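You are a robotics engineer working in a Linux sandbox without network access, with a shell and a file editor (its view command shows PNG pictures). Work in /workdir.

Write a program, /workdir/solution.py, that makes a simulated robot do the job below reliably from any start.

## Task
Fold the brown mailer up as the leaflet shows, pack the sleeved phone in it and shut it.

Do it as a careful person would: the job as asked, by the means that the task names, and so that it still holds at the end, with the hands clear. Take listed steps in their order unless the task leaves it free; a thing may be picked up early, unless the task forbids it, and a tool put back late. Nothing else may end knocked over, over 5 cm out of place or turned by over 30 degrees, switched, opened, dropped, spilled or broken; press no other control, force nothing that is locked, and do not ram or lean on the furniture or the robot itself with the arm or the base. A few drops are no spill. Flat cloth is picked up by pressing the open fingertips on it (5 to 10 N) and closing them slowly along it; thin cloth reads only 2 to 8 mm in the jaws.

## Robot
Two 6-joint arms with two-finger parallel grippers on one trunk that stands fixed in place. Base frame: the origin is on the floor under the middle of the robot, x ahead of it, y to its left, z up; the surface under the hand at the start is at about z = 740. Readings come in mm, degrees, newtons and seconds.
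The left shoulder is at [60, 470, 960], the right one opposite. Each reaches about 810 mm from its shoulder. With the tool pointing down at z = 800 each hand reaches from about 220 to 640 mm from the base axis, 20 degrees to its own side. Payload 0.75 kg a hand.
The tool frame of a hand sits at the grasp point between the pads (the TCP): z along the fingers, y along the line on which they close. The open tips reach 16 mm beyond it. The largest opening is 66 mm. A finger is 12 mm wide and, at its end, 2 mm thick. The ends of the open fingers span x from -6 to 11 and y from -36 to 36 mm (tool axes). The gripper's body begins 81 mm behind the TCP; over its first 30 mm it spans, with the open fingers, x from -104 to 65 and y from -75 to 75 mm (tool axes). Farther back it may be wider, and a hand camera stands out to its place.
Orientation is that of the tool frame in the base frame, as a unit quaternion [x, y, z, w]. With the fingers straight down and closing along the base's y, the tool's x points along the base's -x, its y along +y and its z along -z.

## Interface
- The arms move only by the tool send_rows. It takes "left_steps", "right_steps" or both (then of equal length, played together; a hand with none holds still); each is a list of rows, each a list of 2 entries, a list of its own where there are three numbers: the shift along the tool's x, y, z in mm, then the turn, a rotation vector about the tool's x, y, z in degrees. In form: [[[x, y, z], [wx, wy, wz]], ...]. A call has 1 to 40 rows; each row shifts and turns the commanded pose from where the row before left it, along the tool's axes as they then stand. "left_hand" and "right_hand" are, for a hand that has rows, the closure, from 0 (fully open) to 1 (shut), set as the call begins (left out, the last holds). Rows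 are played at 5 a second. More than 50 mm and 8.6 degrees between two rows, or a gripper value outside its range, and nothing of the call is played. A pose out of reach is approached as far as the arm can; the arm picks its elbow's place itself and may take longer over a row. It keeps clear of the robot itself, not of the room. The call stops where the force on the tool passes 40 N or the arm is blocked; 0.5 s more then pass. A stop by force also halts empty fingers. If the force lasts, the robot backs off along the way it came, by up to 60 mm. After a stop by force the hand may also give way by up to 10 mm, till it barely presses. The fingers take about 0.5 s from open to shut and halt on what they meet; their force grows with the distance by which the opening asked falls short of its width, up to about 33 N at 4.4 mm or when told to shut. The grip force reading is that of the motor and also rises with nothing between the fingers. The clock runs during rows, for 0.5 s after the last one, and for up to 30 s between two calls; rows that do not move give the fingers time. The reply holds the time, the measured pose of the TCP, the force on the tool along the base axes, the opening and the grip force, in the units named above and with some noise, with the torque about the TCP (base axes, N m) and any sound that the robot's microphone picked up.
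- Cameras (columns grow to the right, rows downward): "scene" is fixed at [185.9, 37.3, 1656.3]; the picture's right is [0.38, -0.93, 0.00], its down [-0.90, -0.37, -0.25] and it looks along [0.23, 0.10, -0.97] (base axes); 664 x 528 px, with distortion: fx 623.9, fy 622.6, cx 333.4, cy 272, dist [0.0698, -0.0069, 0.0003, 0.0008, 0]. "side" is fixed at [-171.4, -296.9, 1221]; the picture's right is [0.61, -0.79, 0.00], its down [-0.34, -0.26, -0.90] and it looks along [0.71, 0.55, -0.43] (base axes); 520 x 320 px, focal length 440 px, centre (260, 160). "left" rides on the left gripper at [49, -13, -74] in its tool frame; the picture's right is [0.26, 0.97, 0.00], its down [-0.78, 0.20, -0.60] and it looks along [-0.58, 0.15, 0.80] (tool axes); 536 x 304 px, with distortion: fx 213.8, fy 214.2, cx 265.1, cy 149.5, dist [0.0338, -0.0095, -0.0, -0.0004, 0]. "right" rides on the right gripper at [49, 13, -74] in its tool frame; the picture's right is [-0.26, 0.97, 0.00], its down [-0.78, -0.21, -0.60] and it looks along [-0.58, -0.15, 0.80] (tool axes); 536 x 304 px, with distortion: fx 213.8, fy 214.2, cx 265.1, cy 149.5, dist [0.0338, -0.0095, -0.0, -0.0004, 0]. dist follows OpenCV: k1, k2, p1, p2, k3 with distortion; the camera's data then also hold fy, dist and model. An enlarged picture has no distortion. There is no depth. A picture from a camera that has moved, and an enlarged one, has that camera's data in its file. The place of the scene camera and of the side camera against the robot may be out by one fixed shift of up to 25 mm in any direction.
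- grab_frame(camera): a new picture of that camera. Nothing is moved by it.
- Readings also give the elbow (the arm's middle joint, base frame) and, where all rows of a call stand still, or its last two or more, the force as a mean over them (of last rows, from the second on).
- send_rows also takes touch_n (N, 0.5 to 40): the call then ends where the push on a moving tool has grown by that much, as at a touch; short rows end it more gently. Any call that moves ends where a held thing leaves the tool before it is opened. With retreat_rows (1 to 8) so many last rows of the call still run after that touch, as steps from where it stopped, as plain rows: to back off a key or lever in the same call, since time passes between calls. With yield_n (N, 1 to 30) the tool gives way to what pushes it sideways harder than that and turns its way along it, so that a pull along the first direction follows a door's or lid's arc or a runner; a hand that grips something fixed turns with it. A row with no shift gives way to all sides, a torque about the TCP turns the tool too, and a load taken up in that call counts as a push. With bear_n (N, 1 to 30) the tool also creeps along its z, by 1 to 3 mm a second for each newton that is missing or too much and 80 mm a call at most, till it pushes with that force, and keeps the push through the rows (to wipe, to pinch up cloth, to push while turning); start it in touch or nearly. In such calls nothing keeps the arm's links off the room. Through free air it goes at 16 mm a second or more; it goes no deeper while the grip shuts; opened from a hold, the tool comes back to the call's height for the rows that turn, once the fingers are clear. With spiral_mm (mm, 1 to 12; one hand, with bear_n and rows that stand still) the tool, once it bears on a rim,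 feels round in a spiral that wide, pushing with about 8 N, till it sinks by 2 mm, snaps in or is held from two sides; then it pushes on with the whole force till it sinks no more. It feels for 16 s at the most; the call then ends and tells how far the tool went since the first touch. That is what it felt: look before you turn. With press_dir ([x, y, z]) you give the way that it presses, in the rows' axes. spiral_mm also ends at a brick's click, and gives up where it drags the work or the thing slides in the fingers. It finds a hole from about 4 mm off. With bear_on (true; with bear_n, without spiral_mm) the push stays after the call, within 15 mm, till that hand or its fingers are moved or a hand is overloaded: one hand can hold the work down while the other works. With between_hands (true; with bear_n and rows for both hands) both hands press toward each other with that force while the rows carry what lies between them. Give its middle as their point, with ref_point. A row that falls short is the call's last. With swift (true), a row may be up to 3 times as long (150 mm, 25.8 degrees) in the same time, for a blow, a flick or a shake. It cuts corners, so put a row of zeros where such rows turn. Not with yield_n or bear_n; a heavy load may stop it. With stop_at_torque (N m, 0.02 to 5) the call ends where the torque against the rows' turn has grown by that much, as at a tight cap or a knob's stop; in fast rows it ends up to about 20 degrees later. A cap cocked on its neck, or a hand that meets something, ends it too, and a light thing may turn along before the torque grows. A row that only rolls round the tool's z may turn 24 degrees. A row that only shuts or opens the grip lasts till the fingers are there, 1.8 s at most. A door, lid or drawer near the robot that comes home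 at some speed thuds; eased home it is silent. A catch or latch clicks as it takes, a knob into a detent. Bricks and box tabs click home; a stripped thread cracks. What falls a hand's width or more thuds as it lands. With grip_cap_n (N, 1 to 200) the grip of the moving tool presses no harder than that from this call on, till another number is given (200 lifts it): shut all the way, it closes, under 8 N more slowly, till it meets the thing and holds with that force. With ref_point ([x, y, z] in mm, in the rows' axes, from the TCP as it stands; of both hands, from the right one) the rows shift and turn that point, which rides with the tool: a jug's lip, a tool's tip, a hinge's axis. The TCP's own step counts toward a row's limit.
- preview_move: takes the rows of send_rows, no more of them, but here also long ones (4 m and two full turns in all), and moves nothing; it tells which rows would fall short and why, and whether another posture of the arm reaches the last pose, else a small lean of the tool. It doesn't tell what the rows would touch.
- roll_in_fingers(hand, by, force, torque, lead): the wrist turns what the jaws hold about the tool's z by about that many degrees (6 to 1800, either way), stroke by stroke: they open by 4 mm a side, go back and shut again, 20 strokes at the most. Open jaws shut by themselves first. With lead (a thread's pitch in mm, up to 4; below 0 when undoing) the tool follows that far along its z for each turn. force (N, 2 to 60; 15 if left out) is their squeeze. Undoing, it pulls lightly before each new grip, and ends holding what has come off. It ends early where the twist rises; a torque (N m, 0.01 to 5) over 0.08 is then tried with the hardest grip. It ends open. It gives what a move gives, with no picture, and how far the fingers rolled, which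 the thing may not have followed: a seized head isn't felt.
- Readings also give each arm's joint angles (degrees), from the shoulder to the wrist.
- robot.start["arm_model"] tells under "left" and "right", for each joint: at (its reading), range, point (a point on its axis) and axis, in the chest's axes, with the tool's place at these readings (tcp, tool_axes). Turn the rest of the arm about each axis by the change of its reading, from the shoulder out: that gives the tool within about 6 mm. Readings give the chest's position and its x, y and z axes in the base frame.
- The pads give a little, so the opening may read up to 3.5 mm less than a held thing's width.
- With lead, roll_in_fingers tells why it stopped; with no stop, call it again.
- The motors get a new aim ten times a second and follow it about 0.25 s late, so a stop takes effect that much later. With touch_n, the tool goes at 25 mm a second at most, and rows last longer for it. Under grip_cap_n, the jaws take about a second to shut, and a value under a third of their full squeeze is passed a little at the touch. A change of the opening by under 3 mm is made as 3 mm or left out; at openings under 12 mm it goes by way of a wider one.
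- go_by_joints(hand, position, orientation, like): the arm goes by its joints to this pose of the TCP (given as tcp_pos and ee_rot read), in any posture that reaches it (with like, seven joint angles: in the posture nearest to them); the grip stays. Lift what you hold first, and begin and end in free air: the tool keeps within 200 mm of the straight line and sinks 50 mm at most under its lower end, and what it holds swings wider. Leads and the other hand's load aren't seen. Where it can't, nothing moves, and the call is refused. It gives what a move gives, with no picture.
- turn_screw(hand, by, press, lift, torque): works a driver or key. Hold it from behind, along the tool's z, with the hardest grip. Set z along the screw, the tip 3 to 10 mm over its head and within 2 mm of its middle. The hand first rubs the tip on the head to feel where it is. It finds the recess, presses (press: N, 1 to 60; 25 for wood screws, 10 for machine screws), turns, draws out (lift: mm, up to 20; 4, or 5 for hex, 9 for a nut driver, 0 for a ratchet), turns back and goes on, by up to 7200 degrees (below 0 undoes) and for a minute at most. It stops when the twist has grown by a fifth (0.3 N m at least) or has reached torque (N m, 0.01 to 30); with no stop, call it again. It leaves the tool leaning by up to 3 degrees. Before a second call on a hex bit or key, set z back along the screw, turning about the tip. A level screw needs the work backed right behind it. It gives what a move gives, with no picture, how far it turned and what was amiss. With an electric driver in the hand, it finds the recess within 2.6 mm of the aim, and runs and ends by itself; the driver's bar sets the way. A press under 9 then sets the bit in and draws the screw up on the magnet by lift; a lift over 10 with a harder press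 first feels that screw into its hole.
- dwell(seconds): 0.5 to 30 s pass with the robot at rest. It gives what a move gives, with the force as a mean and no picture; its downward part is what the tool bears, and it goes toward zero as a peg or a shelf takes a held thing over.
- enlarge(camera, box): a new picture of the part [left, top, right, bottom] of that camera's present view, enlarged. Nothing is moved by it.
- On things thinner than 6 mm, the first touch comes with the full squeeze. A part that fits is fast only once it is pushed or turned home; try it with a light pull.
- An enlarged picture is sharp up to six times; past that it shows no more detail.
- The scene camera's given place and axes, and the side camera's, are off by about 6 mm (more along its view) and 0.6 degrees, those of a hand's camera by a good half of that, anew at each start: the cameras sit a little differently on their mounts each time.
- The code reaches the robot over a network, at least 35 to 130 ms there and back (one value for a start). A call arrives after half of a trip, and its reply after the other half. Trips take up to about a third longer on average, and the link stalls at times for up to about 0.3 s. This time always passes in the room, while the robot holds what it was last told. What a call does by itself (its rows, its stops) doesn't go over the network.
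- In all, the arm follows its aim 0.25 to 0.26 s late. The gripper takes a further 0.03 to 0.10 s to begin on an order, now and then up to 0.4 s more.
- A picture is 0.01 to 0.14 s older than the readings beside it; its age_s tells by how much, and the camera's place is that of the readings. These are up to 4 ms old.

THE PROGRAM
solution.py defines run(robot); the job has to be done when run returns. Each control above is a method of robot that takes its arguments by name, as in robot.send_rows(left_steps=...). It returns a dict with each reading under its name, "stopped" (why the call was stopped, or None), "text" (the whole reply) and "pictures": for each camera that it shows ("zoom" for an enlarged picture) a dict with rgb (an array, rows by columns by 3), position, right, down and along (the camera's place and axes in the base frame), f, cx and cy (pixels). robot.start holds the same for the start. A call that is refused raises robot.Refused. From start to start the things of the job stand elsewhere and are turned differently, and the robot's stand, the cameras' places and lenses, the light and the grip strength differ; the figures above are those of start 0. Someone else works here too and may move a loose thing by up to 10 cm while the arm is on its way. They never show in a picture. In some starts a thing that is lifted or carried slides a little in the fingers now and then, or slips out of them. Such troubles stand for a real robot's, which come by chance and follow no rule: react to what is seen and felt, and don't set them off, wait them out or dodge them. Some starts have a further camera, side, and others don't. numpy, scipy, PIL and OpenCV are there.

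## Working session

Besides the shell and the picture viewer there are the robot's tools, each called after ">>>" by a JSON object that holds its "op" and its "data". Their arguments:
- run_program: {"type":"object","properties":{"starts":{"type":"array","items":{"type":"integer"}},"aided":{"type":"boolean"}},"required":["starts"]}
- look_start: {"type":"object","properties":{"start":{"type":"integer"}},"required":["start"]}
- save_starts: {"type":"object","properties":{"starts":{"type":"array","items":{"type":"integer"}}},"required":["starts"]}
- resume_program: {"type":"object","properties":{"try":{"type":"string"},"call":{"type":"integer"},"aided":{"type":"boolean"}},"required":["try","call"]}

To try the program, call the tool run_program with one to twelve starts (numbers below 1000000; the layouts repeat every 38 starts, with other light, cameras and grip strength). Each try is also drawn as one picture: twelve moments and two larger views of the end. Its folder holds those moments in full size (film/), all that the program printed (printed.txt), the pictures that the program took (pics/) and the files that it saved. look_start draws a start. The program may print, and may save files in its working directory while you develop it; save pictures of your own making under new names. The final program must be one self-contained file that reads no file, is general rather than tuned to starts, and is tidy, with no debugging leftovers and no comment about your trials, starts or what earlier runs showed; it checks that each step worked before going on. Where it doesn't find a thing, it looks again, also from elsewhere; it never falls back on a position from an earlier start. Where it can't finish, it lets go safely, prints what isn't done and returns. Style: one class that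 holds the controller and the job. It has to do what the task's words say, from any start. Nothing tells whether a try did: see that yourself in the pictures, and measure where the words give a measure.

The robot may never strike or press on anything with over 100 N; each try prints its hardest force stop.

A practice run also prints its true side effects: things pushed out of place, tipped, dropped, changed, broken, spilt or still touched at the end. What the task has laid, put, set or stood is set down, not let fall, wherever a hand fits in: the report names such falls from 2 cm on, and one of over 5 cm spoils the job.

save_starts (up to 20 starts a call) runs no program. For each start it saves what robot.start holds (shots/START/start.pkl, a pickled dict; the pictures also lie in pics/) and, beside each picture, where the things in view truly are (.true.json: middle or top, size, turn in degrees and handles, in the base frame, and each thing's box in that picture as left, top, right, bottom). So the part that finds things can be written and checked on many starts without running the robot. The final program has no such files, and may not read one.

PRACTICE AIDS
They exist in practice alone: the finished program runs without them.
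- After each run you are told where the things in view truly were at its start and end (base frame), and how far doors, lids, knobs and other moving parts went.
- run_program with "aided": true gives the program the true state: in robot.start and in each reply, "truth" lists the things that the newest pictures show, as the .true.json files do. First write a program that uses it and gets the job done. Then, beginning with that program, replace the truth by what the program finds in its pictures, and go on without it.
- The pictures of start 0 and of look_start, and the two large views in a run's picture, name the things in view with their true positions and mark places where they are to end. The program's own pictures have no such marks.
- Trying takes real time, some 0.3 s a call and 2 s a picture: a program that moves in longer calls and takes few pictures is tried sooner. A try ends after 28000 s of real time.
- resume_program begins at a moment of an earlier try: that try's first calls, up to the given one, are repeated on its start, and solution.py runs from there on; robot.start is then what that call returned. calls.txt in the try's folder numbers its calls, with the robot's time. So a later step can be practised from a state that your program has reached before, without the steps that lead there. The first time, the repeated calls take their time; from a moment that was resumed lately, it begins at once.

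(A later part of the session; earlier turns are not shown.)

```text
truly, at the end (base frame, mm): brown mailer middle [376.0, -13.0, 741.0], turned -91.0 degrees; sleeved phone middle [382.0, -9.0, 755.0], turned 178.0 degrees; brown mailer inside top [380.0, -13.0, 743.0], turned -91.0 degrees; blue parts tray middle [377.0, -278.0, 745.0], turned -136.0 degrees; brown mailer right wall top middle [374.0, -103.0, 786.0], turned to 94.1 degrees (shut 90.0, open 0.0); brown mailer right front ear middle [343.0, -102.0, 763.0], turned to 89.4 degrees (shut 90.0, open 0.0); brown mailer left wall top middle [378.0, 78.0, 786.0], turned to 93.8 degrees (shut 90.0, open 0.0); brown mailer right outer wall middle [374.0, -106.0, 764.0], turned to 89.4 degrees (shut 90.0, open 0.0); brown mailer left front ear middle [347.0, 78.0, 763.0], turned to 89.4 degrees (shut 90.0, open 0.0); brown mailer right inner wall middle [374.0, -99.0, 764.0], turned to 85.0 degrees (shut 90.0, open 0.0); brown mailer right lid wing middle [373.0, -93.0, 768.0], turned to 95.0 degrees (shut 90.0, open 0.0); brown mailer left outer wall middle [378.0, 81.0, 764.0], turned to 89.4 degrees (shut 90.0, open 0.0); brown mailer left inner wall middle [378.0, 74.0, 764.0], turned to 85.3 degrees (shut 90.0, open 0.0); brown mailer left lid wing middle [377.0, 69.0, 768.0], turned to 91.6 degrees (shut 90.0, open 0.0); brown mailer right back ear middle [404.0, -103.0, 762.0], turned to 89.5 degrees (shut 90.0, open 0.0); brown mailer left back ear middle [408.0, 77.0, 762.0], turned to 89.5 degrees (shut 90.0, open 0.0)
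truly, parts that move: brown mailer left front ear turns from 90 (shut) to 0 (open) degrees: -0 at the start, -41.3 to 151.9 on the way, 89.4 at the end; brown mailer left outer wall turns from 90 (shut) to 0 (open) degrees: 0 at the start, -0.2 to 91.5 on the way, 89.4 at the end; brown mailer left wall top turns from 90 (shut) to 0 (open) degrees: 0 at the start, -0.5 to 98.9 on the way, 93.8 at the end; brown mailer left inner wall turns from 90 (shut) to 0 (open) degrees: 0 at the start, 0 to 110.4 on the way, 85.3 at the end; brown mailer front wall turns from 90 (shut) to 0 (open) degrees: 0 at the start, 0 to 149.6 on the way, 89 at the end; brown mailer left back ear turns from 90 (shut) to 0 (open) degrees: 0 at the start, -40 to 149.2 on the way, 89.5 at the end; brown mailer back wall turns from 90 (shut) to 0 (open) degrees: -0 at the start, -0.2 to 151 on the way, 91.5 at the end; brown mailer right inner wall turns from 90 (shut) to 0 (open) degrees: 0 at the start, -0.1 to 109.4 on the way, 85 at the end
lay the blank ready: once more
lay the blank ready: once more
lift the right side flap: once more
latch the left side wall: the flap has jammed on the ears
latch the left side wall: once more
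The phone is packed and the mailer is shut.

start 330: the program ran to its end; ended at 2164 s after 1100 calls; force stops 0; side effects: rb tray was pushed out of place; picture: runs/140_start330/film.png
truly, at the start (base frame, mm): brown mailer middle [388.0, 97.0, 741.0], turned 25.0 degrees; sleeved phone middle [386.0, -246.0, 756.0], turned -109.0 degrees; brown mailer inside top [386.0, 100.0, 743.0], turned 25.0 degrees; blue parts tray middle [386.0, -246.0, 745.0], turned -109.0 degrees; brown mailer left front ear middle [317.0, -19.0, 741.0], turned to -0.0 degrees (shut 90.0, open 0.0); brown mailer front wall middle [420.0, 28.0, 741.0], turned to 0.0 degrees (shut 90.0, open 0.0); brown mailer left outer wall middle [282.0, 48.0, 741.0], turned to 0.0 degrees (shut 90.0, open 0.0); brown mailer left wall top middle [259.0, 37.0, 741.0], turned to 0.0 degrees (shut 90.0, open 0.0); brown mailer lid middle [324.0, 234.0, 741.0], turned to -0.0 degrees (shut 90.0, open 0.0); brown mailer back wall middle [355.0, 166.0, 741.0], turned to -0.0 degrees (shut 90.0, open 0.0); brown mailer left inner wall middle [236.0, 27.0, 741.0], turned to 0.0 degrees (shut 90.0, open 0.0); brown mailer right lid wing middle [412.0, 277.0, 741.0], turned to 0.0 degrees (shut 90.0, open 0.0); brown mailer right back ear middle [459.0, 212.0, 741.0], turned to 0.0 degrees (shut 90.0, open 0.0); brown mailer tuck flap middle [294.0, 299.0, 741.0], turned to -0.0 degrees (shut 90.0, open 0.0); brown mailer right front ear middle [522.0, 76.0, 741.0], turned to -0.0 degrees (shut 90.0, open 0.0); brown mailer left lid wing middle [234.0, 195.0, 741.0], turned to 0.0 degrees (shut 90.0, open 0.0)
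truly, at the end (base frame, mm): brown mailer middle [350.0, -23.0, 741.0], turned -90.0 degrees; sleeved phone middle [386.0, -314.0, 756.0], turned -108.0 degrees; brown mailer inside top [354.0, -23.0, 743.0], turned -90.0 degrees; blue parts tray middle [386.0, -313.0, 745.0], turned -108.0 degrees; brown mailer right lid wing middle [403.0, -121.0, 841.0], turned to -1.5 degrees (shut 90.0, open 0.0); brown mailer right wall top middle [350.0, -113.0, 786.0], turned to 94.5 degrees (shut 90.0, open 0.0); brown mailer right front ear middle [319.0, -112.0, 763.0], turned to 89.5 degrees (shut 90.0, open 0.0); brown mailer right outer wall middle [350.0, -116.0, 764.0], turned to 89.4 degrees (shut 90.0, open 0.0); brown mailer left wall top middle [351.0, 96.0, 781.0], turned to 58.2 degrees (shut 90.0, open 0.0); brown mailer right inner wall middle [350.0, -109.0, 764.0], turned to 84.6 degrees (shut 90.0, open 0.0); brown mailer left lid wing middle [404.0, 75.0, 841.0], turned to -1.4 degrees (shut 90.0, open 0.0); brown mailer left inner wall middle [351.0, 74.0, 790.0], turned to 52.2 degrees (shut 90.0, open 0.0); brown mailer right back ear middle [380.0, -113.0, 762.0], turned to 89.5 degrees (shut 90.0, open 0.0); brown mailer left outer wall middle [351.0, 84.0, 760.0], turned to 53.3 degrees (shut 90.0, open 0.0); brown mailer left front ear middle [320.0, 69.0, 763.0], turned to 87.3 degrees (shut 90.0, open 0.0); brown mailer tuck flap middle [396.0, -23.0, 909.0], turned to 19.1 degrees (shut 90.0, open 0.0)
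truly, parts that move: brown mailer left front ear turns from 90 (shut) to 0 (open) degrees: -0 at the start, -27.9 to 148.7 on the way, 87.3 at the end; brown mailer front wall turns from 90 (shut) to 0 (open) degrees: 0 at the start, 0 to 146.5 on the way, 90.3 at the end; brown mailer left outer wall turns from 90 (shut) to 0 (open) degrees: 0 at the start, -0.4 to 91.9 on the way, 53.3 at the end; brown mailer left wall top turns from 90 (shut) to 0 (open) degrees: 0 at the start, -2.6 to 99.1 on the way, 58.2 at the end; brown mailer lid turns from 90 (shut) to 0 (open) degrees: -0 at the start, -1.5 to 13.6 on the way, -1.3 at the end; brown mailer back wall turns from 90 (shut) to 0 (open) degrees: -0 at the start, -0.1 to 148.7 on the way, 91.6 at the end; brown mailer left inner wall turns from 90 (shut) to 0 (open) degrees: 0 at the start, 0 to 91.7 on the way, 52.2 at the end; brown mailer right lid wing turns from 90 (shut) to 0 (open) degrees: 0 at the start, -4.8 to 0.3 on the way, -1.5 at the end
lift the tuck flap: once more
lift the right side flap: once more
lift the left side flap: once more
latch the left side wall: the flap has jammed on the ears
latch the left side wall: once more
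latch the left side wall: the flap has jammed on the ears
latch the left side wall: once more
latch the left side wall: the flap has jammed on the ears
latch the left side wall: once more
latch the left side wall: the flap has jammed on the ears
latch the left side wall: once more
latch the left side wall: the flap has jammed on the ears
latch the left side wall: once more
latch the left side wall: the flap has jammed on the ears
latch the left side wall: once more
latch the left side wall: the flap has jammed on the ears
latch the left side wall: once more
latch the left side wall: the flap has jammed on the ears
Gave up: could not latch the left side wall. Not done: latch the side walls, pack the phone, shut the lid, put the tray back, see that the lid stays shut.

start 331: the program ran to its end; ended at 2148 s after 1067 calls; force stops 0; side effects: none; picture: runs/140_start331/film.png
truly, at the start (base frame, mm): brown mailer middle [321.0, 95.0, 741.0], turned -106.0 degrees; sleeved phone middle [340.0, -228.0, 756.0], turned -127.0 degrees; brown mailer inside top [325.0, 94.0, 743.0], turned -106.0 degrees; brown mailer left outer wall middle [352.0, 206.0, 741.0], turned to 0.0 degrees (shut 90.0, open 0.0); brown mailer left back ear middle [424.0, 183.0, 741.0], turned to 0.0 degrees (shut 90.0, open 0.0); brown mailer left wall top middle [359.0, 231.0, 741.0], turned to 0.0 degrees (shut 90.0, open 0.0); brown mailer left inner wall middle [366.0, 256.0, 741.0], turned to 0.0 degrees (shut 90.0, open 0.0); brown mailer left front ear middle [279.0, 224.0, 741.0], turned to -0.0 degrees (shut 90.0, open 0.0); brown mailer back wall middle [395.0, 74.0, 741.0], turned to -0.0 degrees (shut 90.0, open 0.0); brown mailer left lid wing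 middle [495.0, 148.0, 741.0], turned to 0.0 degrees (shut 90.0, open 0.0); brown mailer right back ear middle [363.0, -34.0, 741.0], turned to 0.0 degrees (shut 90.0, open 0.0); brown mailer right inner wall middle [276.0, -66.0, 741.0], turned to 0.0 degrees (shut 90.0, open 0.0); brown mailer right wall top middle [283.0, -42.0, 741.0], turned to 0.0 degrees (shut 90.0, open 0.0); brown mailer right outer wall middle [290.0, -17.0, 741.0], turned to 0.0 degrees (shut 90.0, open 0.0); brown mailer front wall middle [248.0, 115.0, 741.0], turned to 0.0 degrees (shut 90.0, open 0.0); brown mailer lid middle [467.0, 54.0, 741.0], turned to -0.0 degrees (shut 90.0, open 0.0)
truly, at the end (base frame, mm): brown mailer middle [381.0, 36.0, 741.0], turned -91.0 degrees; sleeved phone middle [388.0, 37.0, 755.0], turned 177.0 degrees; brown mailer inside top [385.0, 36.0, 743.0], turned -91.0 degrees; blue parts tray middle [341.0, -227.0, 745.0], turned -127.0 degrees; brown mailer left wall top middle [382.0, 127.0, 786.0], turned to 94.1 degrees (shut 90.0, open 0.0); brown mailer left front ear middle [351.0, 127.0, 763.0], turned to 89.4 degrees (shut 90.0, open 0.0); brown mailer left outer wall middle [383.0, 130.0, 764.0], turned to 89.4 degrees (shut 90.0, open 0.0); brown mailer left inner wall middle [382.0, 123.0, 764.0], turned to 84.9 degrees (shut 90.0, open 0.0); brown mailer left lid wing middle [382.0, 118.0, 768.0], turned to 92.8 degrees (shut 90.0, open 0.0); brown mailer left back ear middle [413.0, 126.0, 762.0], turned to 89.5 degrees (shut 90.0, open 0.0); brown mailer right wall top middle [379.0, -54.0, 786.0], turned to 94.2 degrees (shut 90.0, open 0.0); brown mailer right front ear middle [348.0, -53.0, 763.0], turned to 89.4 degrees (shut 90.0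, open 0.0); brown mailer front wall middle [327.0, 37.0, 764.0], turned to 89.4 degrees (shut 90.0, open 0.0); brown mailer tuck flap middle [330.0, 37.0, 763.0], turned to 87.9 degrees (shut 90.0, open 0.0); brown mailer right outer wall middle [379.0, -57.0, 764.0], turned to 89.4 degrees (shut 90.0, open 0.0); brown mailer lid middle [382.0, 36.0, 784.0], turned to 91.5 degrees (shut 90.0, open 0.0)
truly, parts that move: brown mailer left outer wall turns from 90 (shut) to 0 (open) degrees: 0 at the start, -0.3 to 90.6 on the way, 89.4 at the end; brown mailer left back ear turns from 90 (shut) to 0 (open) degrees: 0 at the start, -58.1 to 146.4 on the way, 89.5 at the end; brown mailer left wall top turns from 90 (shut) to 0 (open) degrees: 0 at the start, -0.2 to 98.8 on the way, 94.1 at the end; brown mailer left inner wall turns from 90 (shut) to 0 (open) degrees: 0 at the start, -0.1 to 109.2 on the way, 84.9 at the end; brown mailer left front ear turns from 90 (shut) to 0 (open) degrees: -0 at the start, -35.1 to 153.5 on the way, 89.4 at the end; brown mailer back wall turns from 90 (shut) to 0 (open) degrees: -0 at the start, -0 to 156 on the way, 91 at the end; brown mailer left lid wing turns from 90 (shut) to 0 (open) degrees: 0 at the start, 0 to 160.1 on the way, 92.8 at the end; brown mailer right back ear turns from 90 (shut) to 0 (open) degrees: 0 at the start, -58.1 to 150 on the way, 89.5 at the end
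lay the blank ready: once more
lay the blank ready: once more
move the mailer: once more
The phone is packed and the mailer is shut.

start 332: the program ran to its end; ended at 2237 s after 1148 calls; force stops 0; side effects: none; picture: runs/140_start332/film.png
truly, at the start (base frame, mm): brown mailer middle [325.0, 264.0, 741.0], turned -98.0 degrees; sleeved phone middle [348.0, -41.0, 756.0], turned -91.0 degrees; brown mailer inside top [329.0, 264.0, 743.0], turned -98.0 degrees; brown mailer right inner wall middle [300.0, 99.0, 741.0], turned to 0.0 degrees (shut 90.0, open 0.0); brown mailer right wall top middle [304.0, 124.0, 741.0], turned to 0.0 degrees (shut 90.0, open 0.0); blue parts tray middle [348.0, -41.0, 745.0], turned -91.0 degrees; brown mailer right outer wall middle [308.0, 150.0, 741.0], turned to 0.0 degrees (shut 90.0, open 0.0); brown mailer right front ear middle [234.0, 164.0, 741.0], turned to -0.0 degrees (shut 90.0, open 0.0); brown mailer right back ear middle [382.0, 141.0, 741.0], turned to 0.0 degrees (shut 90.0, open 0.0); brown mailer right lid wing middle [462.0, 145.0, 741.0], turned to 0.0 degrees (shut 90.0, open 0.0); brown mailer left inner wall middle [349.0, 430.0, 741.0], turned to 0.0 degrees (shut 90.0, open 0.0); brown mailer left wall top middle [346.0, 405.0, 741.0], turned to 0.0 degrees (shut 90.0, open 0.0); brown mailer left outer wall middle [342.0, 379.0, 741.0], turned to 0.0 degrees (shut 90.0, open 0.0); brown mailer left front ear middle [267.0, 387.0, 741.0], turned to -0.0 degrees (shut 90.0, open 0.0); brown mailer front wall middle [249.0, 276.0, 741.0], turned to 0.0 degrees (shut 90.0, open 0.0); brown mailer back wall middle [400.0, 253.0, 741.0], turned to -0.0 degrees (shut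 90.0, open 0.0)
truly, at the end (base frame, mm): brown mailer middle [366.0, 182.0, 741.0], turned -88.0 degrees; sleeved phone middle [373.0, 183.0, 755.0], turned 0.0 degrees; brown mailer inside top [370.0, 182.0, 743.0], turned -88.0 degrees; brown mailer left wall top middle [362.0, 272.0, 786.0], turned to 93.5 degrees (shut 90.0, open 0.0); brown mailer left front ear middle [331.0, 270.0, 763.0], turned to 89.4 degrees (shut 90.0, open 0.0); brown mailer left lid wing middle [362.0, 262.0, 768.0], turned to 94.4 degrees (shut 90.0, open 0.0); brown mailer left outer wall middle [362.0, 275.0, 764.0], turned to 89.4 degrees (shut 90.0, open 0.0); brown mailer left inner wall middle [362.0, 268.0, 764.0], turned to 85.6 degrees (shut 90.0, open 0.0); brown mailer front wall middle [311.0, 179.0, 764.0], turned to 89.4 degrees (shut 90.0, open 0.0); brown mailer tuck flap middle [314.0, 179.0, 763.0], turned to 87.9 degrees (shut 90.0, open 0.0); brown mailer lid middle [366.0, 182.0, 784.0], turned to 91.5 degrees (shut 90.0, open 0.0); brown mailer left back ear middle [392.0, 273.0, 762.0], turned to 89.5 degrees (shut 90.0, open 0.0); brown mailer back wall middle [419.0, 184.0, 764.0], turned to 91.0 degrees (shut 90.0, open 0.0); brown mailer right wall top middle [369.0, 91.0, 786.0], turned to 94.1 degrees (shut 90.0, open 0.0); brown mailer right front ear middle [338.0, 90.0, 763.0], turned to 89.4 degrees (shut 90.0, open 0.0); brown mailer right lid wing middle [368.0, 100.0, 768.0], turned to 93.2 degrees (shut 90.0, open 0.0)
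truly, parts that move: brown mailer right inner wall turns from 90 (shut) to 0 (open) degrees: 0 at the start, -0.6 to 109.9 on the way, 85 at the end; brown mailer right wall top turns from 90 (shut) to 0 (open) degrees: 0 at the start, -0.4 to 98.8 on the way, 94.1 at the end; brown mailer right outer wall turns from 90 (shut) to 0 (open) degrees: 0 at the start, -0.3 to 90.6 on the way, 89.4 at the end; brown mailer right front ear turns from 90 (shut) to 0 (open) degrees: -0 at the start, -32.4 to 150 on the way, 89.4 at the end; brown mailer right back ear turns from 90 (shut) to 0 (open) degrees: 0 at the start, -42.3 to 146.7 on the way, 89.5 at the end; brown mailer right lid wing turns from 90 (shut) to 0 (open) degrees: 0 at the start, -1.4 to 163.1 on the way, 93.2 at the end; brown mailer left inner wall turns from 90 (shut) to 0 (open) degrees: 0 at the start, 0 to 111.2 on the way, 85.6 at the end; brown mailer left wall top turns from 90 (shut) to 0 (open) degrees: 0 at the start, -0.2 to 99.1 on the way, 93.5 at the end
lay the blank ready: once more
lay the blank ready: once more
latch the left side wall: the flap has jammed on the ears
latch the left side wall: once more
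latch the left side wall: the flap has jammed on the ears
latch the left side wall: once more
The phone is packed and the mailer is shut.

start 333: the program ran to its end; ended at 2070 s after 1032 calls; force stops 1, the hardest at 40 N; side effects: none; picture: runs/140_start333/film.png
truly, at the start (base frame, mm): brown mailer middle [450.0, 69.0, 741.0], turned 2.0 degrees; sleeved phone middle [374.0, -171.0, 756.0], turned -50.0 degrees; brown mailer inside top [449.0, 73.0, 743.0], turned 2.0 degrees; brown mailer left back ear middle [335.0, 141.0, 741.0], turned to 0.0 degrees (shut 90.0, open 0.0); brown mailer left lid wing middle [348.0, 220.0, 741.0], turned to 0.0 degrees (shut 90.0, open 0.0); brown mailer left outer wall middle [334.0, 66.0, 741.0], turned to 0.0 degrees (shut 90.0, open 0.0); brown mailer left wall top middle [308.0, 65.0, 741.0], turned to 0.0 degrees (shut 90.0, open 0.0); brown mailer left inner wall middle [282.0, 64.0, 741.0], turned to 0.0 degrees (shut 90.0, open 0.0); brown mailer back wall middle [448.0, 145.0, 741.0], turned to -0.0 degrees (shut 90.0, open 0.0); brown mailer lid middle [446.0, 220.0, 741.0], turned to -0.0 degrees (shut 90.0, open 0.0); blue parts tray middle [374.0, -171.0, 745.0], turned -50.0 degrees; brown mailer left front ear middle [339.0, -9.0, 741.0], turned to -0.0 degrees (shut 90.0, open 0.0); brown mailer tuck flap middle [444.0, 291.0, 741.0], turned to -0.0 degrees (shut 90.0, open 0.0); brown mailer front wall middle [452.0, -7.0, 741.0], turned to 0.0 degrees (shut 90.0, open 0.0); brown mailer right lid wing middle [543.0, 225.0, 741.0], turned to 0.0 degrees (shut 90.0, open 0.0); brown mailer right back ear middle [561.0, 147.0, 741.0], turned to 0.0 degrees (shut 90.0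, open 0.0)
truly, at the end (base frame, mm): brown mailer middle [383.0, 96.0, 741.0], turned -88.0 degrees; sleeved phone middle [389.0, 98.0, 755.0], turned 3.0 degrees; brown mailer inside top [387.0, 97.0, 743.0], turned -88.0 degrees; brown mailer left wall top middle [380.0, 187.0, 786.0], turned to 93.5 degrees (shut 90.0, open 0.0); brown mailer left front ear middle [349.0, 185.0, 763.0], turned to 89.4 degrees (shut 90.0, open 0.0); brown mailer left outer wall middle [380.0, 190.0, 764.0], turned to 89.4 degrees (shut 90.0, open 0.0); brown mailer left lid wing middle [380.0, 177.0, 768.0], turned to 95.0 degrees (shut 90.0, open 0.0); brown mailer left inner wall middle [380.0, 183.0, 764.0], turned to 85.6 degrees (shut 90.0, open 0.0); brown mailer left back ear middle [410.0, 188.0, 762.0], turned to 89.5 degrees (shut 90.0, open 0.0); blue parts tray middle [375.0, -173.0, 745.0], turned -49.0 degrees; brown mailer front wall middle [329.0, 95.0, 764.0], turned to 89.3 degrees (shut 90.0, open 0.0); brown mailer tuck flap middle [332.0, 95.0, 763.0], turned to 87.9 degrees (shut 90.0, open 0.0); brown mailer lid middle [384.0, 97.0, 784.0], turned to 91.5 degrees (shut 90.0, open 0.0); brown mailer back wall middle [437.0, 98.0, 764.0], turned to 91.0 degrees (shut 90.0, open 0.0); brown mailer right wall top middle [386.0, 6.0, 786.0], turned to 94.0 degrees (shut 90.0, open 0.0); brown mailer right lid wing middle [385.0, 16.0, 768.0], turned to 94.8 degrees (shut 90.0, open 0.0)
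truly, parts that move: brown mailer left back ear turns from 90 (shut) to 0 (open) degrees: 0 at the start, -42.2 to 148.8 on the way, 89.5 at the end; brown mailer left lid wing turns from 90 (shut) to 0 (open) degrees: 0 at the start, 0 to 164 on the way, 95 at the end; brown mailer left outer wall turns from 90 (shut) to 0 (open) degrees: 0 at the start, -0.3 to 90.6 on the way, 89.4 at the end; brown mailer left wall top turns from 90 (shut) to 0 (open) degrees: 0 at the start, 0 to 99.2 on the way, 93.5 at the end; brown mailer left inner wall turns from 90 (shut) to 0 (open) degrees: 0 at the start, -0.1 to 109.3 on the way, 85.6 at the end; brown mailer back wall turns from 90 (shut) to 0 (open) degrees: -0 at the start, -0.1 to 151.5 on the way, 91 at the end; brown mailer lid turns from 90 (shut) to 0 (open) degrees: -0 at the start, -3.3 to 91.5 on the way, 91.5 at the end; brown mailer left front ear turns from 90 (shut) to 0 (open) degrees: -0 at the start, -50.4 to 156.6 on the way, 89.4 at the end
lay the blank ready: once more
lift the front wall: stopped in row 3 (right hand): the force on the tool passed its limit at 40 N (the readings are from after the stop); the commanded pose is now the measured one
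lift the front wall: once more
The phone is packed and the mailer is shut.

start 335: the program ran to its end; ended at 1993 s after 973 calls; force stops 0; side effects: none; picture: runs/140_start335/film.png
truly, at the start (base frame, mm): brown mailer middle [351.0, 90.0, 741.0], turned 14.0 degrees; sleeved phone middle [411.0, -227.0, 756.0], turned -100.0 degrees; brown mailer inside top [350.0, 94.0, 743.0], turned 14.0 degrees; brown mailer back wall middle [332.0, 164.0, 741.0], turned to -0.0 degrees (shut 90.0, open 0.0); blue parts tray middle [411.0, -227.0, 745.0], turned -100.0 degrees; brown mailer lid middle [314.0, 237.0, 741.0], turned to -0.0 degrees (shut 90.0, open 0.0); brown mailer left back ear middle [223.0, 135.0, 741.0], turned to 0.0 degrees (shut 90.0, open 0.0); brown mailer left front ear middle [260.0, -11.0, 741.0], turned to -0.0 degrees (shut 90.0, open 0.0); brown mailer left lid wing middle [218.0, 214.0, 741.0], turned to 0.0 degrees (shut 90.0, open 0.0); brown mailer front wall middle [370.0, 16.0, 741.0], turned to 0.0 degrees (shut 90.0, open 0.0); brown mailer left outer wall middle [239.0, 61.0, 741.0], turned to -0.0 degrees (shut 90.0, open 0.0); brown mailer right back ear middle [442.0, 191.0, 741.0], turned to 0.0 degrees (shut 90.0, open 0.0); brown mailer right lid wing middle [408.0, 263.0, 741.0], turned to 0.0 degrees (shut 90.0, open 0.0); brown mailer left wall top middle [213.0, 55.0, 741.0], turned to 0.0 degrees (shut 90.0, open 0.0); brown mailer tuck flap middle [296.0, 306.0, 741.0], turned to -0.0 degrees (shut 90.0, open 0.0); brown mailer right outer wall middle [463.0, 118.0, 741.0], turned to -0.0 degrees (shut 90.0, open 0.0)
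truly, at the end (base frame, mm): brown mailer middle [375.0, -2.0, 741.0], turned -89.0 degrees; sleeved phone middle [386.0, -3.0, 755.0], turned -180.0 degrees; brown mailer inside top [379.0, -2.0, 743.0], turned -89.0 degrees; blue parts tray middle [414.0, -229.0, 745.0], turned -99.0 degrees; brown mailer right wall top middle [376.0, -92.0, 786.0], turned to 93.9 degrees (shut 90.0, open 0.0); brown mailer right front ear middle [345.0, -93.0, 763.0], turned to 89.4 degrees (shut 90.0, open 0.0); brown mailer left wall top middle [373.0, 88.0, 786.0], turned to 94.7 degrees (shut 90.0, open 0.0); brown mailer left front ear middle [342.0, 88.0, 763.0], turned to 89.4 degrees (shut 90.0, open 0.0); brown mailer right outer wall middle [376.0, -95.0, 764.0], turned to 89.4 degrees (shut 90.0, open 0.0); brown mailer left outer wall middle [373.0, 92.0, 764.0], turned to 89.4 degrees (shut 90.0, open 0.0); brown mailer right inner wall middle [376.0, -88.0, 764.0], turned to 85.2 degrees (shut 90.0, open 0.0); brown mailer right lid wing middle [376.0, -83.0, 768.0], turned to 92.4 degrees (shut 90.0, open 0.0); brown mailer left inner wall middle [373.0, 84.0, 764.0], turned to 84.4 degrees (shut 90.0, open 0.0); brown mailer left lid wing middle [373.0, 80.0, 768.0], turned to 90.2 degrees (shut 90.0, open 0.0); brown mailer right back ear middle [407.0, -91.0, 762.0], turned to 89.5 degrees (shut 90.0, open 0.0); brown mailer left back ear middle [403.0, 89.0, 762.0], turned to 89.5 degrees (shut 90.0, open 0.0)
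truly, parts that move: brown mailer back wall turns from 90 (shut) to 0 (open) degrees: -0 at the start, -0.1 to 151.5 on the way, 91 at the end; brown mailer lid turns from 90 (shut) to 0 (open) degrees: -0 at the start, -5.2 to 91.5 on the way, 91.5 at the end; brown mailer left back ear turns from 90 (shut) to 0 (open) degrees: 0 at the start, -42 to 150.5 on the way, 89.5 at the end; brown mailer left front ear turns from 90 (shut) to 0 (open) degrees: -0 at the start, -27.9 to 153.6 on the way, 89.4 at the end; brown mailer left lid wing turns from 90 (shut) to 0 (open) degrees: 0 at the start, 0 to 162.8 on the way, 90.2 at the end; brown mailer front wall turns from 90 (shut) to 0 (open) degrees: 0 at the start, -0.3 to 146.4 on the way, 89.4 at the end; brown mailer left outer wall turns from 90 (shut) to 0 (open) degrees: -0 at the start, -0.3 to 90.6 on the way, 89.4 at the end; brown mailer right back ear turns from 90 (shut) to 0 (open) degrees: 0 at the start, -42 to 148.3 on the way, 89.5 at the end
The phone is packed and the mailer is shut.

start 336: the program ran to its end; ended at 1999 s after 1020 calls; force stops 0; side effects: none; picture: runs/140_start336/film.png
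truly, at the start (base frame, mm): brown mailer middle [352.0, 42.0, 741.0], turned -25.0 degrees; sleeved phone middle [390.0, -207.0, 756.0], turned 97.0 degrees; brown mailer inside top [354.0, 46.0, 743.0], turned -25.0 degrees; brown mailer lid middle [416.0, 180.0, 741.0], turned to -0.0 degrees (shut 90.0, open 0.0); brown mailer back wall middle [385.0, 112.0, 741.0], turned to -0.0 degrees (shut 90.0, open 0.0); brown mailer left lid wing middle [328.0, 223.0, 741.0], turned to 0.0 degrees (shut 90.0, open 0.0); brown mailer left back ear middle [282.0, 158.0, 741.0], turned to 0.0 degrees (shut 90.0, open 0.0); brown mailer tuck flap middle [447.0, 244.0, 741.0], turned to -0.0 degrees (shut 90.0, open 0.0); brown mailer right lid wing middle [506.0, 140.0, 741.0], turned to 0.0 degrees (shut 90.0, open 0.0); brown mailer right back ear middle [487.0, 63.0, 741.0], turned to 0.0 degrees (shut 90.0, open 0.0); brown mailer left outer wall middle [247.0, 91.0, 741.0], turned to 0.0 degrees (shut 90.0, open 0.0); brown mailer left wall top middle [224.0, 102.0, 741.0], turned to 0.0 degrees (shut 90.0, open 0.0); blue parts tray middle [390.0, -207.0, 745.0], turned 97.0 degrees; brown mailer left inner wall middle [201.0, 113.0, 741.0], turned to 0.0 degrees (shut 90.0, open 0.0); brown mailer right outer wall middle [458.0, -6.0, 741.0], turned to 0.0 degrees (shut 90.0, open 0.0); brown mailer front wall middle [320.0, -27.0, 741.0], turned to 0.0 degrees (shut 90.0, open 0.0)
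truly, at the end (base frame, mm): brown mailer middle [372.0, 28.0, 741.0], turned -88.0 degrees; sleeved phone middle [378.0, 31.0, 755.0], turned -179.0 degrees; brown mailer inside top [376.0, 28.0, 743.0], turned -88.0 degrees; blue parts tray middle [390.0, -202.0, 745.0], turned 98.0 degrees; brown mailer left wall top middle [368.0, 118.0, 786.0], turned to 93.2 degrees (shut 90.0, open 0.0); brown mailer left front ear middle [337.0, 116.0, 763.0], turned to 89.4 degrees (shut 90.0, open 0.0); brown mailer left outer wall middle [368.0, 121.0, 764.0], turned to 89.4 degrees (shut 90.0, open 0.0); brown mailer left inner wall middle [368.0, 114.0, 764.0], turned to 85.9 degrees (shut 90.0, open 0.0); brown mailer left lid wing middle [368.0, 109.0, 768.0], turned to 92.7 degrees (shut 90.0, open 0.0); brown mailer left back ear middle [398.0, 119.0, 762.0], turned to 89.5 degrees (shut 90.0, open 0.0); brown mailer right wall top middle [375.0, -62.0, 786.0], turned to 94.3 degrees (shut 90.0, open 0.0); brown mailer right front ear middle [344.0, -64.0, 763.0], turned to 89.4 degrees (shut 90.0, open 0.0); brown mailer right outer wall middle [376.0, -66.0, 764.0], turned to 89.4 degrees (shut 90.0, open 0.0); brown mailer right inner wall middle [375.0, -59.0, 764.0], turned to 84.7 degrees (shut 90.0, open 0.0); brown mailer right lid wing middle [375.0, -53.0, 768.0], turned to 92.9 degrees (shut 90.0, open 0.0); brown mailer front wall middle [318.0, 25.0, 764.0], turned to 89.4 degrees (shut 90.0, open 0.0)
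truly, parts that move: brown mailer lid turns from 90 (shut) to 0 (open) degrees: -0 at the start, -4.1 to 91.5 on the way, 91.5 at the end; brown mailer back wall turns from 90 (shut) to 0 (open) degrees: -0 at the start, -0.1 to 151.5 on the way, 91 at the end; brown mailer left lid wing turns from 90 (shut) to 0 (open) degrees: 0 at the start, 0 to 160.6 on the way, 92.7 at the end; brown mailer left back ear turns from 90 (shut) to 0 (open) degrees: 0 at the start, -42.1 to 144.1 on the way, 89.5 at the end; brown mailer tuck flap turns from 90 (shut) to 0 (open) degrees: -0 at the start, -0.1 to 112.4 on the way, 87.9 at the end; brown mailer right lid wing turns from 90 (shut) to 0 (open) degrees: 0 at the start, 0 to 162.5 on the way, 92.9 at the end; brown mailer right back ear turns from 90 (shut) to 0 (open) degrees: 0 at the start, -42.1 to 148.5 on the way, 89.5 at the end; brown mailer left outer wall turns from 90 (shut) to 0 (open) degrees: 0 at the start, -0.2 to 90.6 on the way, 89.4 at the end
lay the blank ready: once more
The phone is packed and the mailer is shut.

start 337: the program ran to its end; ended at 811 s after 451 calls; force stops 0; side effects: rb tray was pushed out of place; picture: runs/140_start337/film.png
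truly, at the start (base frame, mm): brown mailer middle [281.0, 197.0, 741.0], turned -108.0 degrees; sleeved phone middle [332.0, -110.0, 756.0], turned 85.0 degrees; brown mailer inside top [285.0, 196.0, 743.0], turned -108.0 degrees; brown mailer left inner wall middle [334.0, 356.0, 741.0], turned to 0.0 degrees (shut 90.0, open 0.0); brown mailer left wall top middle [326.0, 332.0, 741.0], turned to 0.0 degrees (shut 90.0, open 0.0); brown mailer left outer wall middle [318.0, 307.0, 741.0], turned to 0.0 degrees (shut 90.0, open 0.0); brown mailer left back ear middle [388.0, 281.0, 741.0], turned to 0.0 degrees (shut 90.0, open 0.0); brown mailer right back ear middle [317.0, 66.0, 741.0], turned to 0.0 degrees (shut 90.0, open 0.0); brown mailer right inner wall middle [229.0, 38.0, 741.0], turned to 0.0 degrees (shut 90.0, open 0.0); brown mailer left front ear middle [245.0, 328.0, 741.0], turned to -0.0 degrees (shut 90.0, open 0.0); brown mailer right wall top middle [237.0, 62.0, 741.0], turned to 0.0 degrees (shut 90.0, open 0.0); blue parts tray middle [332.0, -110.0, 745.0], turned 85.0 degrees; brown mailer right outer wall middle [245.0, 87.0, 741.0], turned to 0.0 degrees (shut 90.0, open 0.0); brown mailer right lid wing middle [397.0, 56.0, 741.0], turned to 0.0 degrees (shut 90.0, open 0.0); brown mailer left lid wing middle [458.0, 242.0, 741.0], turned to 0.0 degrees (shut 90.0, open 0.0); brown mailer right front ear middle [175.0, 113.0, 741.0], turned to -0.0 degrees (shut 90.0, open 0.0)
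truly, at the end (base frame, mm): brown mailer middle [323.0, 152.0, 742.0], turned 0.0 degrees; sleeved phone middle [366.0, -296.0, 756.0], turned 85.0 degrees; brown mailer inside top [323.0, 156.0, 743.0], turned 0.0 degrees; brown mailer left lid wing middle [224.0, 305.0, 742.0], turned to 0.3 degrees (shut 90.0, open 0.0); brown mailer lid middle [322.0, 304.0, 742.0], turned to -0.1 degrees (shut 90.0, open 0.0); brown mailer left back ear middle [209.0, 227.0, 742.0], turned to 0.1 degrees (shut 90.0, open 0.0); brown mailer tuck flap middle [322.0, 375.0, 742.0], turned to 0.4 degrees (shut 90.0, open 0.0); brown mailer back wall middle [322.0, 229.0, 742.0], turned to 0.0 degrees (shut 90.0, open 0.0); blue parts tray middle [366.0, -295.0, 745.0], turned 85.0 degrees; brown mailer left outer wall middle [207.0, 151.0, 742.0], turned to 0.4 degrees (shut 90.0, open 0.0); brown mailer left wall top middle [181.0, 151.0, 742.0], turned to -0.2 degrees (shut 90.0, open 0.0); brown mailer left inner wall middle [156.0, 151.0, 742.0], turned to 0.2 degrees (shut 90.0, open 0.0); brown mailer right lid wing middle [420.0, 306.0, 742.0], turned to 0.5 degrees (shut 90.0, open 0.0); brown mailer right back ear middle [435.0, 228.0, 742.0], turned to 0.5 degrees (shut 90.0, open 0.0); brown mailer left front ear middle [210.0, 76.0, 742.0], turned to 0.7 degrees (shut 90.0, open 0.0); brown mailer front wall middle [323.0, 76.0, 742.0], turned to 0.3 degrees (shut 90.0, open 0.0)
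truly, parts that move: brown mailer left inner wall turns from 90 (shut) to 0 (open) degrees: 0 at the start, 0 to 0.7 on the way, 0.2 at the end; brown mailer left wall top turns from 90 (shut) to 0 (open) degrees: 0 at the start, -0.5 to 0 on the way, -0.2 at the end; brown mailer left outer wall turns from 90 (shut) to 0 (open) degrees: 0 at the start, -0.1 to 0.5 on the way, 0.4 at the end; brown mailer left back ear turns from 90 (shut) to 0 (open) degrees: 0 at the start, 0 to 0.1 on the way, 0.1 at the end; brown mailer right back ear turns from 90 (shut) to 0 (open) degrees: 0 at the start, 0 to 0.5 on the way, 0.5 at the end; brown mailer right inner wall turns from 90 (shut) to 0 (open) degrees: 0 at the start, 0 to 0.1 on the way, 0 at the end; brown mailer left front ear turns from 90 (shut) to 0 (open) degrees: -0 at the start, -0 to 0.7 on the way, 0.7 at the end; brown mailer right wall top turns from 90 (shut) to 0 (open) degrees: 0 at the start, -0.1 to 0.5 on the way, -0 at the end
lay the blank ready: once more
lay the blank ready: once more
lay the blank ready: once more
lift the front wall: once more
lift the front wall: once more
lift the front wall: once more
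lift the front wall: once more
lift the front wall: once more
lift the front wall: once more
lift the front wall: once more
Gave up: could not lift the front wall. Not done: raise the front and back walls, fold the ears in, latch the side walls, pack the phone, shut the lid, put the tray back, see that the lid stays shut.

start 338: the program ran to its end; ended at 1968 s after 977 calls; force stops 0; side effects: none; picture: runs/140_start338/film.png
truly, at the start (base frame, mm): brown mailer middle [385.0, 18.0, 741.0], turned 48.0 degrees; sleeved phone middle [400.0, -260.0, 756.0], turned -108.0 degrees; brown mailer inside top [382.0, 20.0, 743.0], turned 48.0 degrees; brown mailer left front ear middle [366.0, -117.0, 741.0], turned to -0.0 degrees (shut 90.0, open 0.0); brown mailer left inner wall middle [274.0, -107.0, 741.0], turned to 0.0 degrees (shut 90.0, open 0.0); brown mailer left wall top middle [291.0, -88.0, 741.0], turned to 0.0 degrees (shut 90.0, open 0.0); brown mailer left outer wall middle [308.0, -69.0, 741.0], turned to 0.0 degrees (shut 90.0, open 0.0); blue parts tray middle [400.0, -260.0, 745.0], turned -108.0 degrees; brown mailer back wall middle [328.0, 69.0, 741.0], turned to -0.0 degrees (shut 90.0, open 0.0); brown mailer lid middle [272.0, 118.0, 741.0], turned to -0.0 degrees (shut 90.0, open 0.0); brown mailer left lid wing middle [205.0, 46.0, 741.0], turned to 0.0 degrees (shut 90.0, open 0.0); brown mailer left back ear middle [254.0, -17.0, 741.0], turned to 0.0 degrees (shut 90.0, open 0.0); brown mailer tuck flap middle [219.0, 166.0, 741.0], turned to -0.0 degrees (shut 90.0, open 0.0); brown mailer right lid wing middle [335.0, 193.0, 741.0], turned to 0.0 degrees (shut 90.0, open 0.0); brown mailer front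 wall middle [442.0, -33.0, 741.0], turned to 0.0 degrees (shut 90.0, open 0.0); brown mailer right back ear middle [404.0, 152.0, 741.0], turned to 0.0 degrees (shut 90.0, open 0.0)
truly, at the end (base frame, mm): brown mailer middle [369.0, -5.0, 741.0], turned -88.0 degrees; sleeved phone middle [374.0, 0.0, 755.0], turned -178.0 degrees; brown mailer inside top [373.0, -5.0, 743.0], turned -88.0 degrees; blue parts tray middle [404.0, -258.0, 745.0], turned -108.0 degrees; brown mailer right wall top middle [372.0, -95.0, 786.0], turned to 94.6 degrees (shut 90.0, open 0.0); brown mailer right front ear middle [341.0, -96.0, 763.0], turned to 89.4 degrees (shut 90.0, open 0.0); brown mailer left wall top middle [366.0, 85.0, 786.0], turned to 93.7 degrees (shut 90.0, open 0.0); brown mailer right outer wall middle [372.0, -98.0, 764.0], turned to 89.4 degrees (shut 90.0, open 0.0); brown mailer left front ear middle [335.0, 84.0, 763.0], turned to 89.4 degrees (shut 90.0, open 0.0); brown mailer right inner wall middle [372.0, -91.0, 764.0], turned to 84.4 degrees (shut 90.0, open 0.0); brown mailer right lid wing middle [371.0, -87.0, 768.0], turned to 90.9 degrees (shut 90.0, open 0.0); brown mailer left outer wall middle [366.0, 89.0, 764.0], turned to 89.4 degrees (shut 90.0, open 0.0); brown mailer left lid wing middle [366.0, 77.0, 768.0], turned to 88.5 degrees (shut 90.0, open 0.0); brown mailer left inner wall middle [366.0, 81.0, 764.0], turned to 85.3 degrees (shut 90.0, open 0.0); brown mailer right back ear middle [402.0, -94.0, 762.0], turned to 89.5 degrees (shut 90.0, open 0.0); brown mailer left back ear middle [396.0, 86.0, 762.0], turned to 89.5 degrees (shut 90.0, open 0.0)
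truly, parts that move: brown mailer left front ear turns from 90 (shut) to 0 (open) degrees: -0 at the start, -48.6 to 152.7 on the way, 89.4 at the end; brown mailer left inner wall turns from 90 (shut) to 0 (open) degrees: 0 at the start, 0 to 110 on the way, 85.3 at the end; brown mailer left wall top turns from 90 (shut) to 0 (open) degrees: 0 at the start, -0.1 to 99 on the way, 93.7 at the end; brown mailer left outer wall turns from 90 (shut) to 0 (open) degrees: 0 at the start, -0.3 to 90.6 on the way, 89.4 at the end; brown mailer back wall turns from 90 (shut) to 0 (open) degrees: -0 at the start, -0 to 149.9 on the way, 91.4 at the end; brown mailer lid turns from 90 (shut) to 0 (open) degrees: -0 at the start, -2.5 to 91.1 on the way, 91.1 at the end; brown mailer left lid wing turns from 90 (shut) to 0 (open) degrees: 0 at the start, 0 to 169.3 on the way, 88.5 at the end; brown mailer left back ear turns from 90 (shut) to 0 (open) degrees: 0 at the start, -35.5 to 147.6 on the way, 89.5 at the end
The phone is packed and the mailer is shut.

start 339: the program ran to its end; ended at 2078 s after 1048 calls; force stops 1, the hardest at 40 N; side effects: none; picture: runs/140_start339/film.png
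truly, at the start (base frame, mm): brown mailer middle [371.0, 166.0, 741.0], turned -74.0 degrees; sleeved phone middle [424.0, -122.0, 756.0], turned 87.0 degrees; brown mailer inside top [375.0, 167.0, 743.0], turned -74.0 degrees; brown mailer right front ear middle [330.0, 37.0, 741.0], turned to -0.0 degrees (shut 90.0, open 0.0); brown mailer right inner wall middle [418.0, 6.0, 741.0], turned to 0.0 degrees (shut 90.0, open 0.0); blue parts tray middle [424.0, -122.0, 745.0], turned 87.0 degrees; brown mailer left lid wing middle [491.0, 303.0, 741.0], turned to 0.0 degrees (shut 90.0, open 0.0); brown mailer right wall top middle [411.0, 30.0, 741.0], turned to 0.0 degrees (shut 90.0, open 0.0); brown mailer left back ear middle [411.0, 296.0, 741.0], turned to 0.0 degrees (shut 90.0, open 0.0); brown mailer right outer wall middle [403.0, 55.0, 741.0], turned to 0.0 degrees (shut 90.0, open 0.0); brown mailer left wall top middle [331.0, 302.0, 741.0], turned to 0.0 degrees (shut 90.0, open 0.0); brown mailer left inner wall middle [324.0, 327.0, 741.0], turned to 0.0 degrees (shut 90.0, open 0.0); brown mailer left outer wall middle [338.0, 278.0, 741.0], turned to 0.0 degrees (shut 90.0, open 0.0); brown mailer lid middle [516.0, 209.0, 741.0], turned to -0.0 degrees (shut 90.0, open 0.0); brown mailer back wall middle [445.0, 188.0, 741.0], turned to -0.0 degrees (shut 90.0, open 0.0); brown mailer right back ear middle [475.0, 79.0, 741.0], turned to 0.0 degrees (shut 90.0, open 0.0)
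truly, at the end (base frame, mm): brown mailer middle [375.0, 108.0, 741.0], turned -88.0 degrees; sleeved phone middle [385.0, 109.0, 755.0], turned 1.0 degrees; brown mailer inside top [379.0, 108.0, 743.0], turned -88.0 degrees; brown mailer left wall top middle [372.0, 198.0, 786.0], turned to 93.3 degrees (shut 90.0, open 0.0); brown mailer left front ear middle [341.0, 197.0, 763.0], turned to 89.4 degrees (shut 90.0, open 0.0); brown mailer left outer wall middle [372.0, 201.0, 764.0], turned to 89.4 degrees (shut 90.0, open 0.0); brown mailer left lid wing middle [372.0, 188.0, 768.0], turned to 95.7 degrees (shut 90.0, open 0.0); brown mailer left inner wall middle [372.0, 194.0, 764.0], turned to 85.8 degrees (shut 90.0, open 0.0); brown mailer left back ear middle [403.0, 199.0, 762.0], turned to 89.5 degrees (shut 90.0, open 0.0); brown mailer front wall middle [321.0, 106.0, 764.0], turned to 89.3 degrees (shut 90.0, open 0.0); brown mailer tuck flap middle [324.0, 106.0, 763.0], turned to 88.0 degrees (shut 90.0, open 0.0); brown mailer lid middle [376.0, 108.0, 784.0], turned to 91.3 degrees (shut 90.0, open 0.0); brown mailer back wall middle [429.0, 110.0, 764.0], turned to 91.2 degrees (shut 90.0, open 0.0); blue parts tray middle [424.0, -120.0, 745.0], turned 87.0 degrees; brown mailer right wall top middle [379.0, 18.0, 786.0], turned to 94.6 degrees (shut 90.0, open 0.0); brown mailer right lid wing middle [378.0, 27.0, 768.0], turned to 93.9 degrees (shut 90.0, open 0.0)
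truly, parts that move: brown mailer right front ear turns from 90 (shut) to 0 (open) degrees: -0 at the start, -35.2 to 151.4 on the way, 89.4 at the end; brown mailer right inner wall turns from 90 (shut) to 0 (open) degrees: 0 at the start, 0 to 110.1 on the way, 84.5 at the end; brown mailer left lid wing turns from 90 (shut) to 0 (open) degrees: 0 at the start, 0 to 168.4 on the way, 95.7 at the end; brown mailer right wall top turns from 90 (shut) to 0 (open) degrees: 0 at the start, -0.2 to 99.1 on the way, 94.6 at the end; brown mailer left back ear turns from 90 (shut) to 0 (open) degrees: 0 at the start, -53.3 to 148 on the way, 89.5 at the end; brown mailer right outer wall turns from 90 (shut) to 0 (open) degrees: 0 at the start, -0.3 to 90.6 on the way, 89.4 at the end; brown mailer left wall top turns from 90 (shut) to 0 (open) degrees: 0 at the start, -0.3 to 99.1 on the way, 93.3 at the end; brown mailer left inner wall turns from 90 (shut) to 0 (open) degrees: 0 at the start, 0 to 110.7 on the way, 85.8 at the end
lay the blank ready: once more
raise the front wall: stopped in row 4 (left hand): the force on the tool passed its limit at 40 N (the readings are from after the stop); the commanded pose is now the measured one
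raise the front wall: once more
The phone is packed and the mailer is shut.
```

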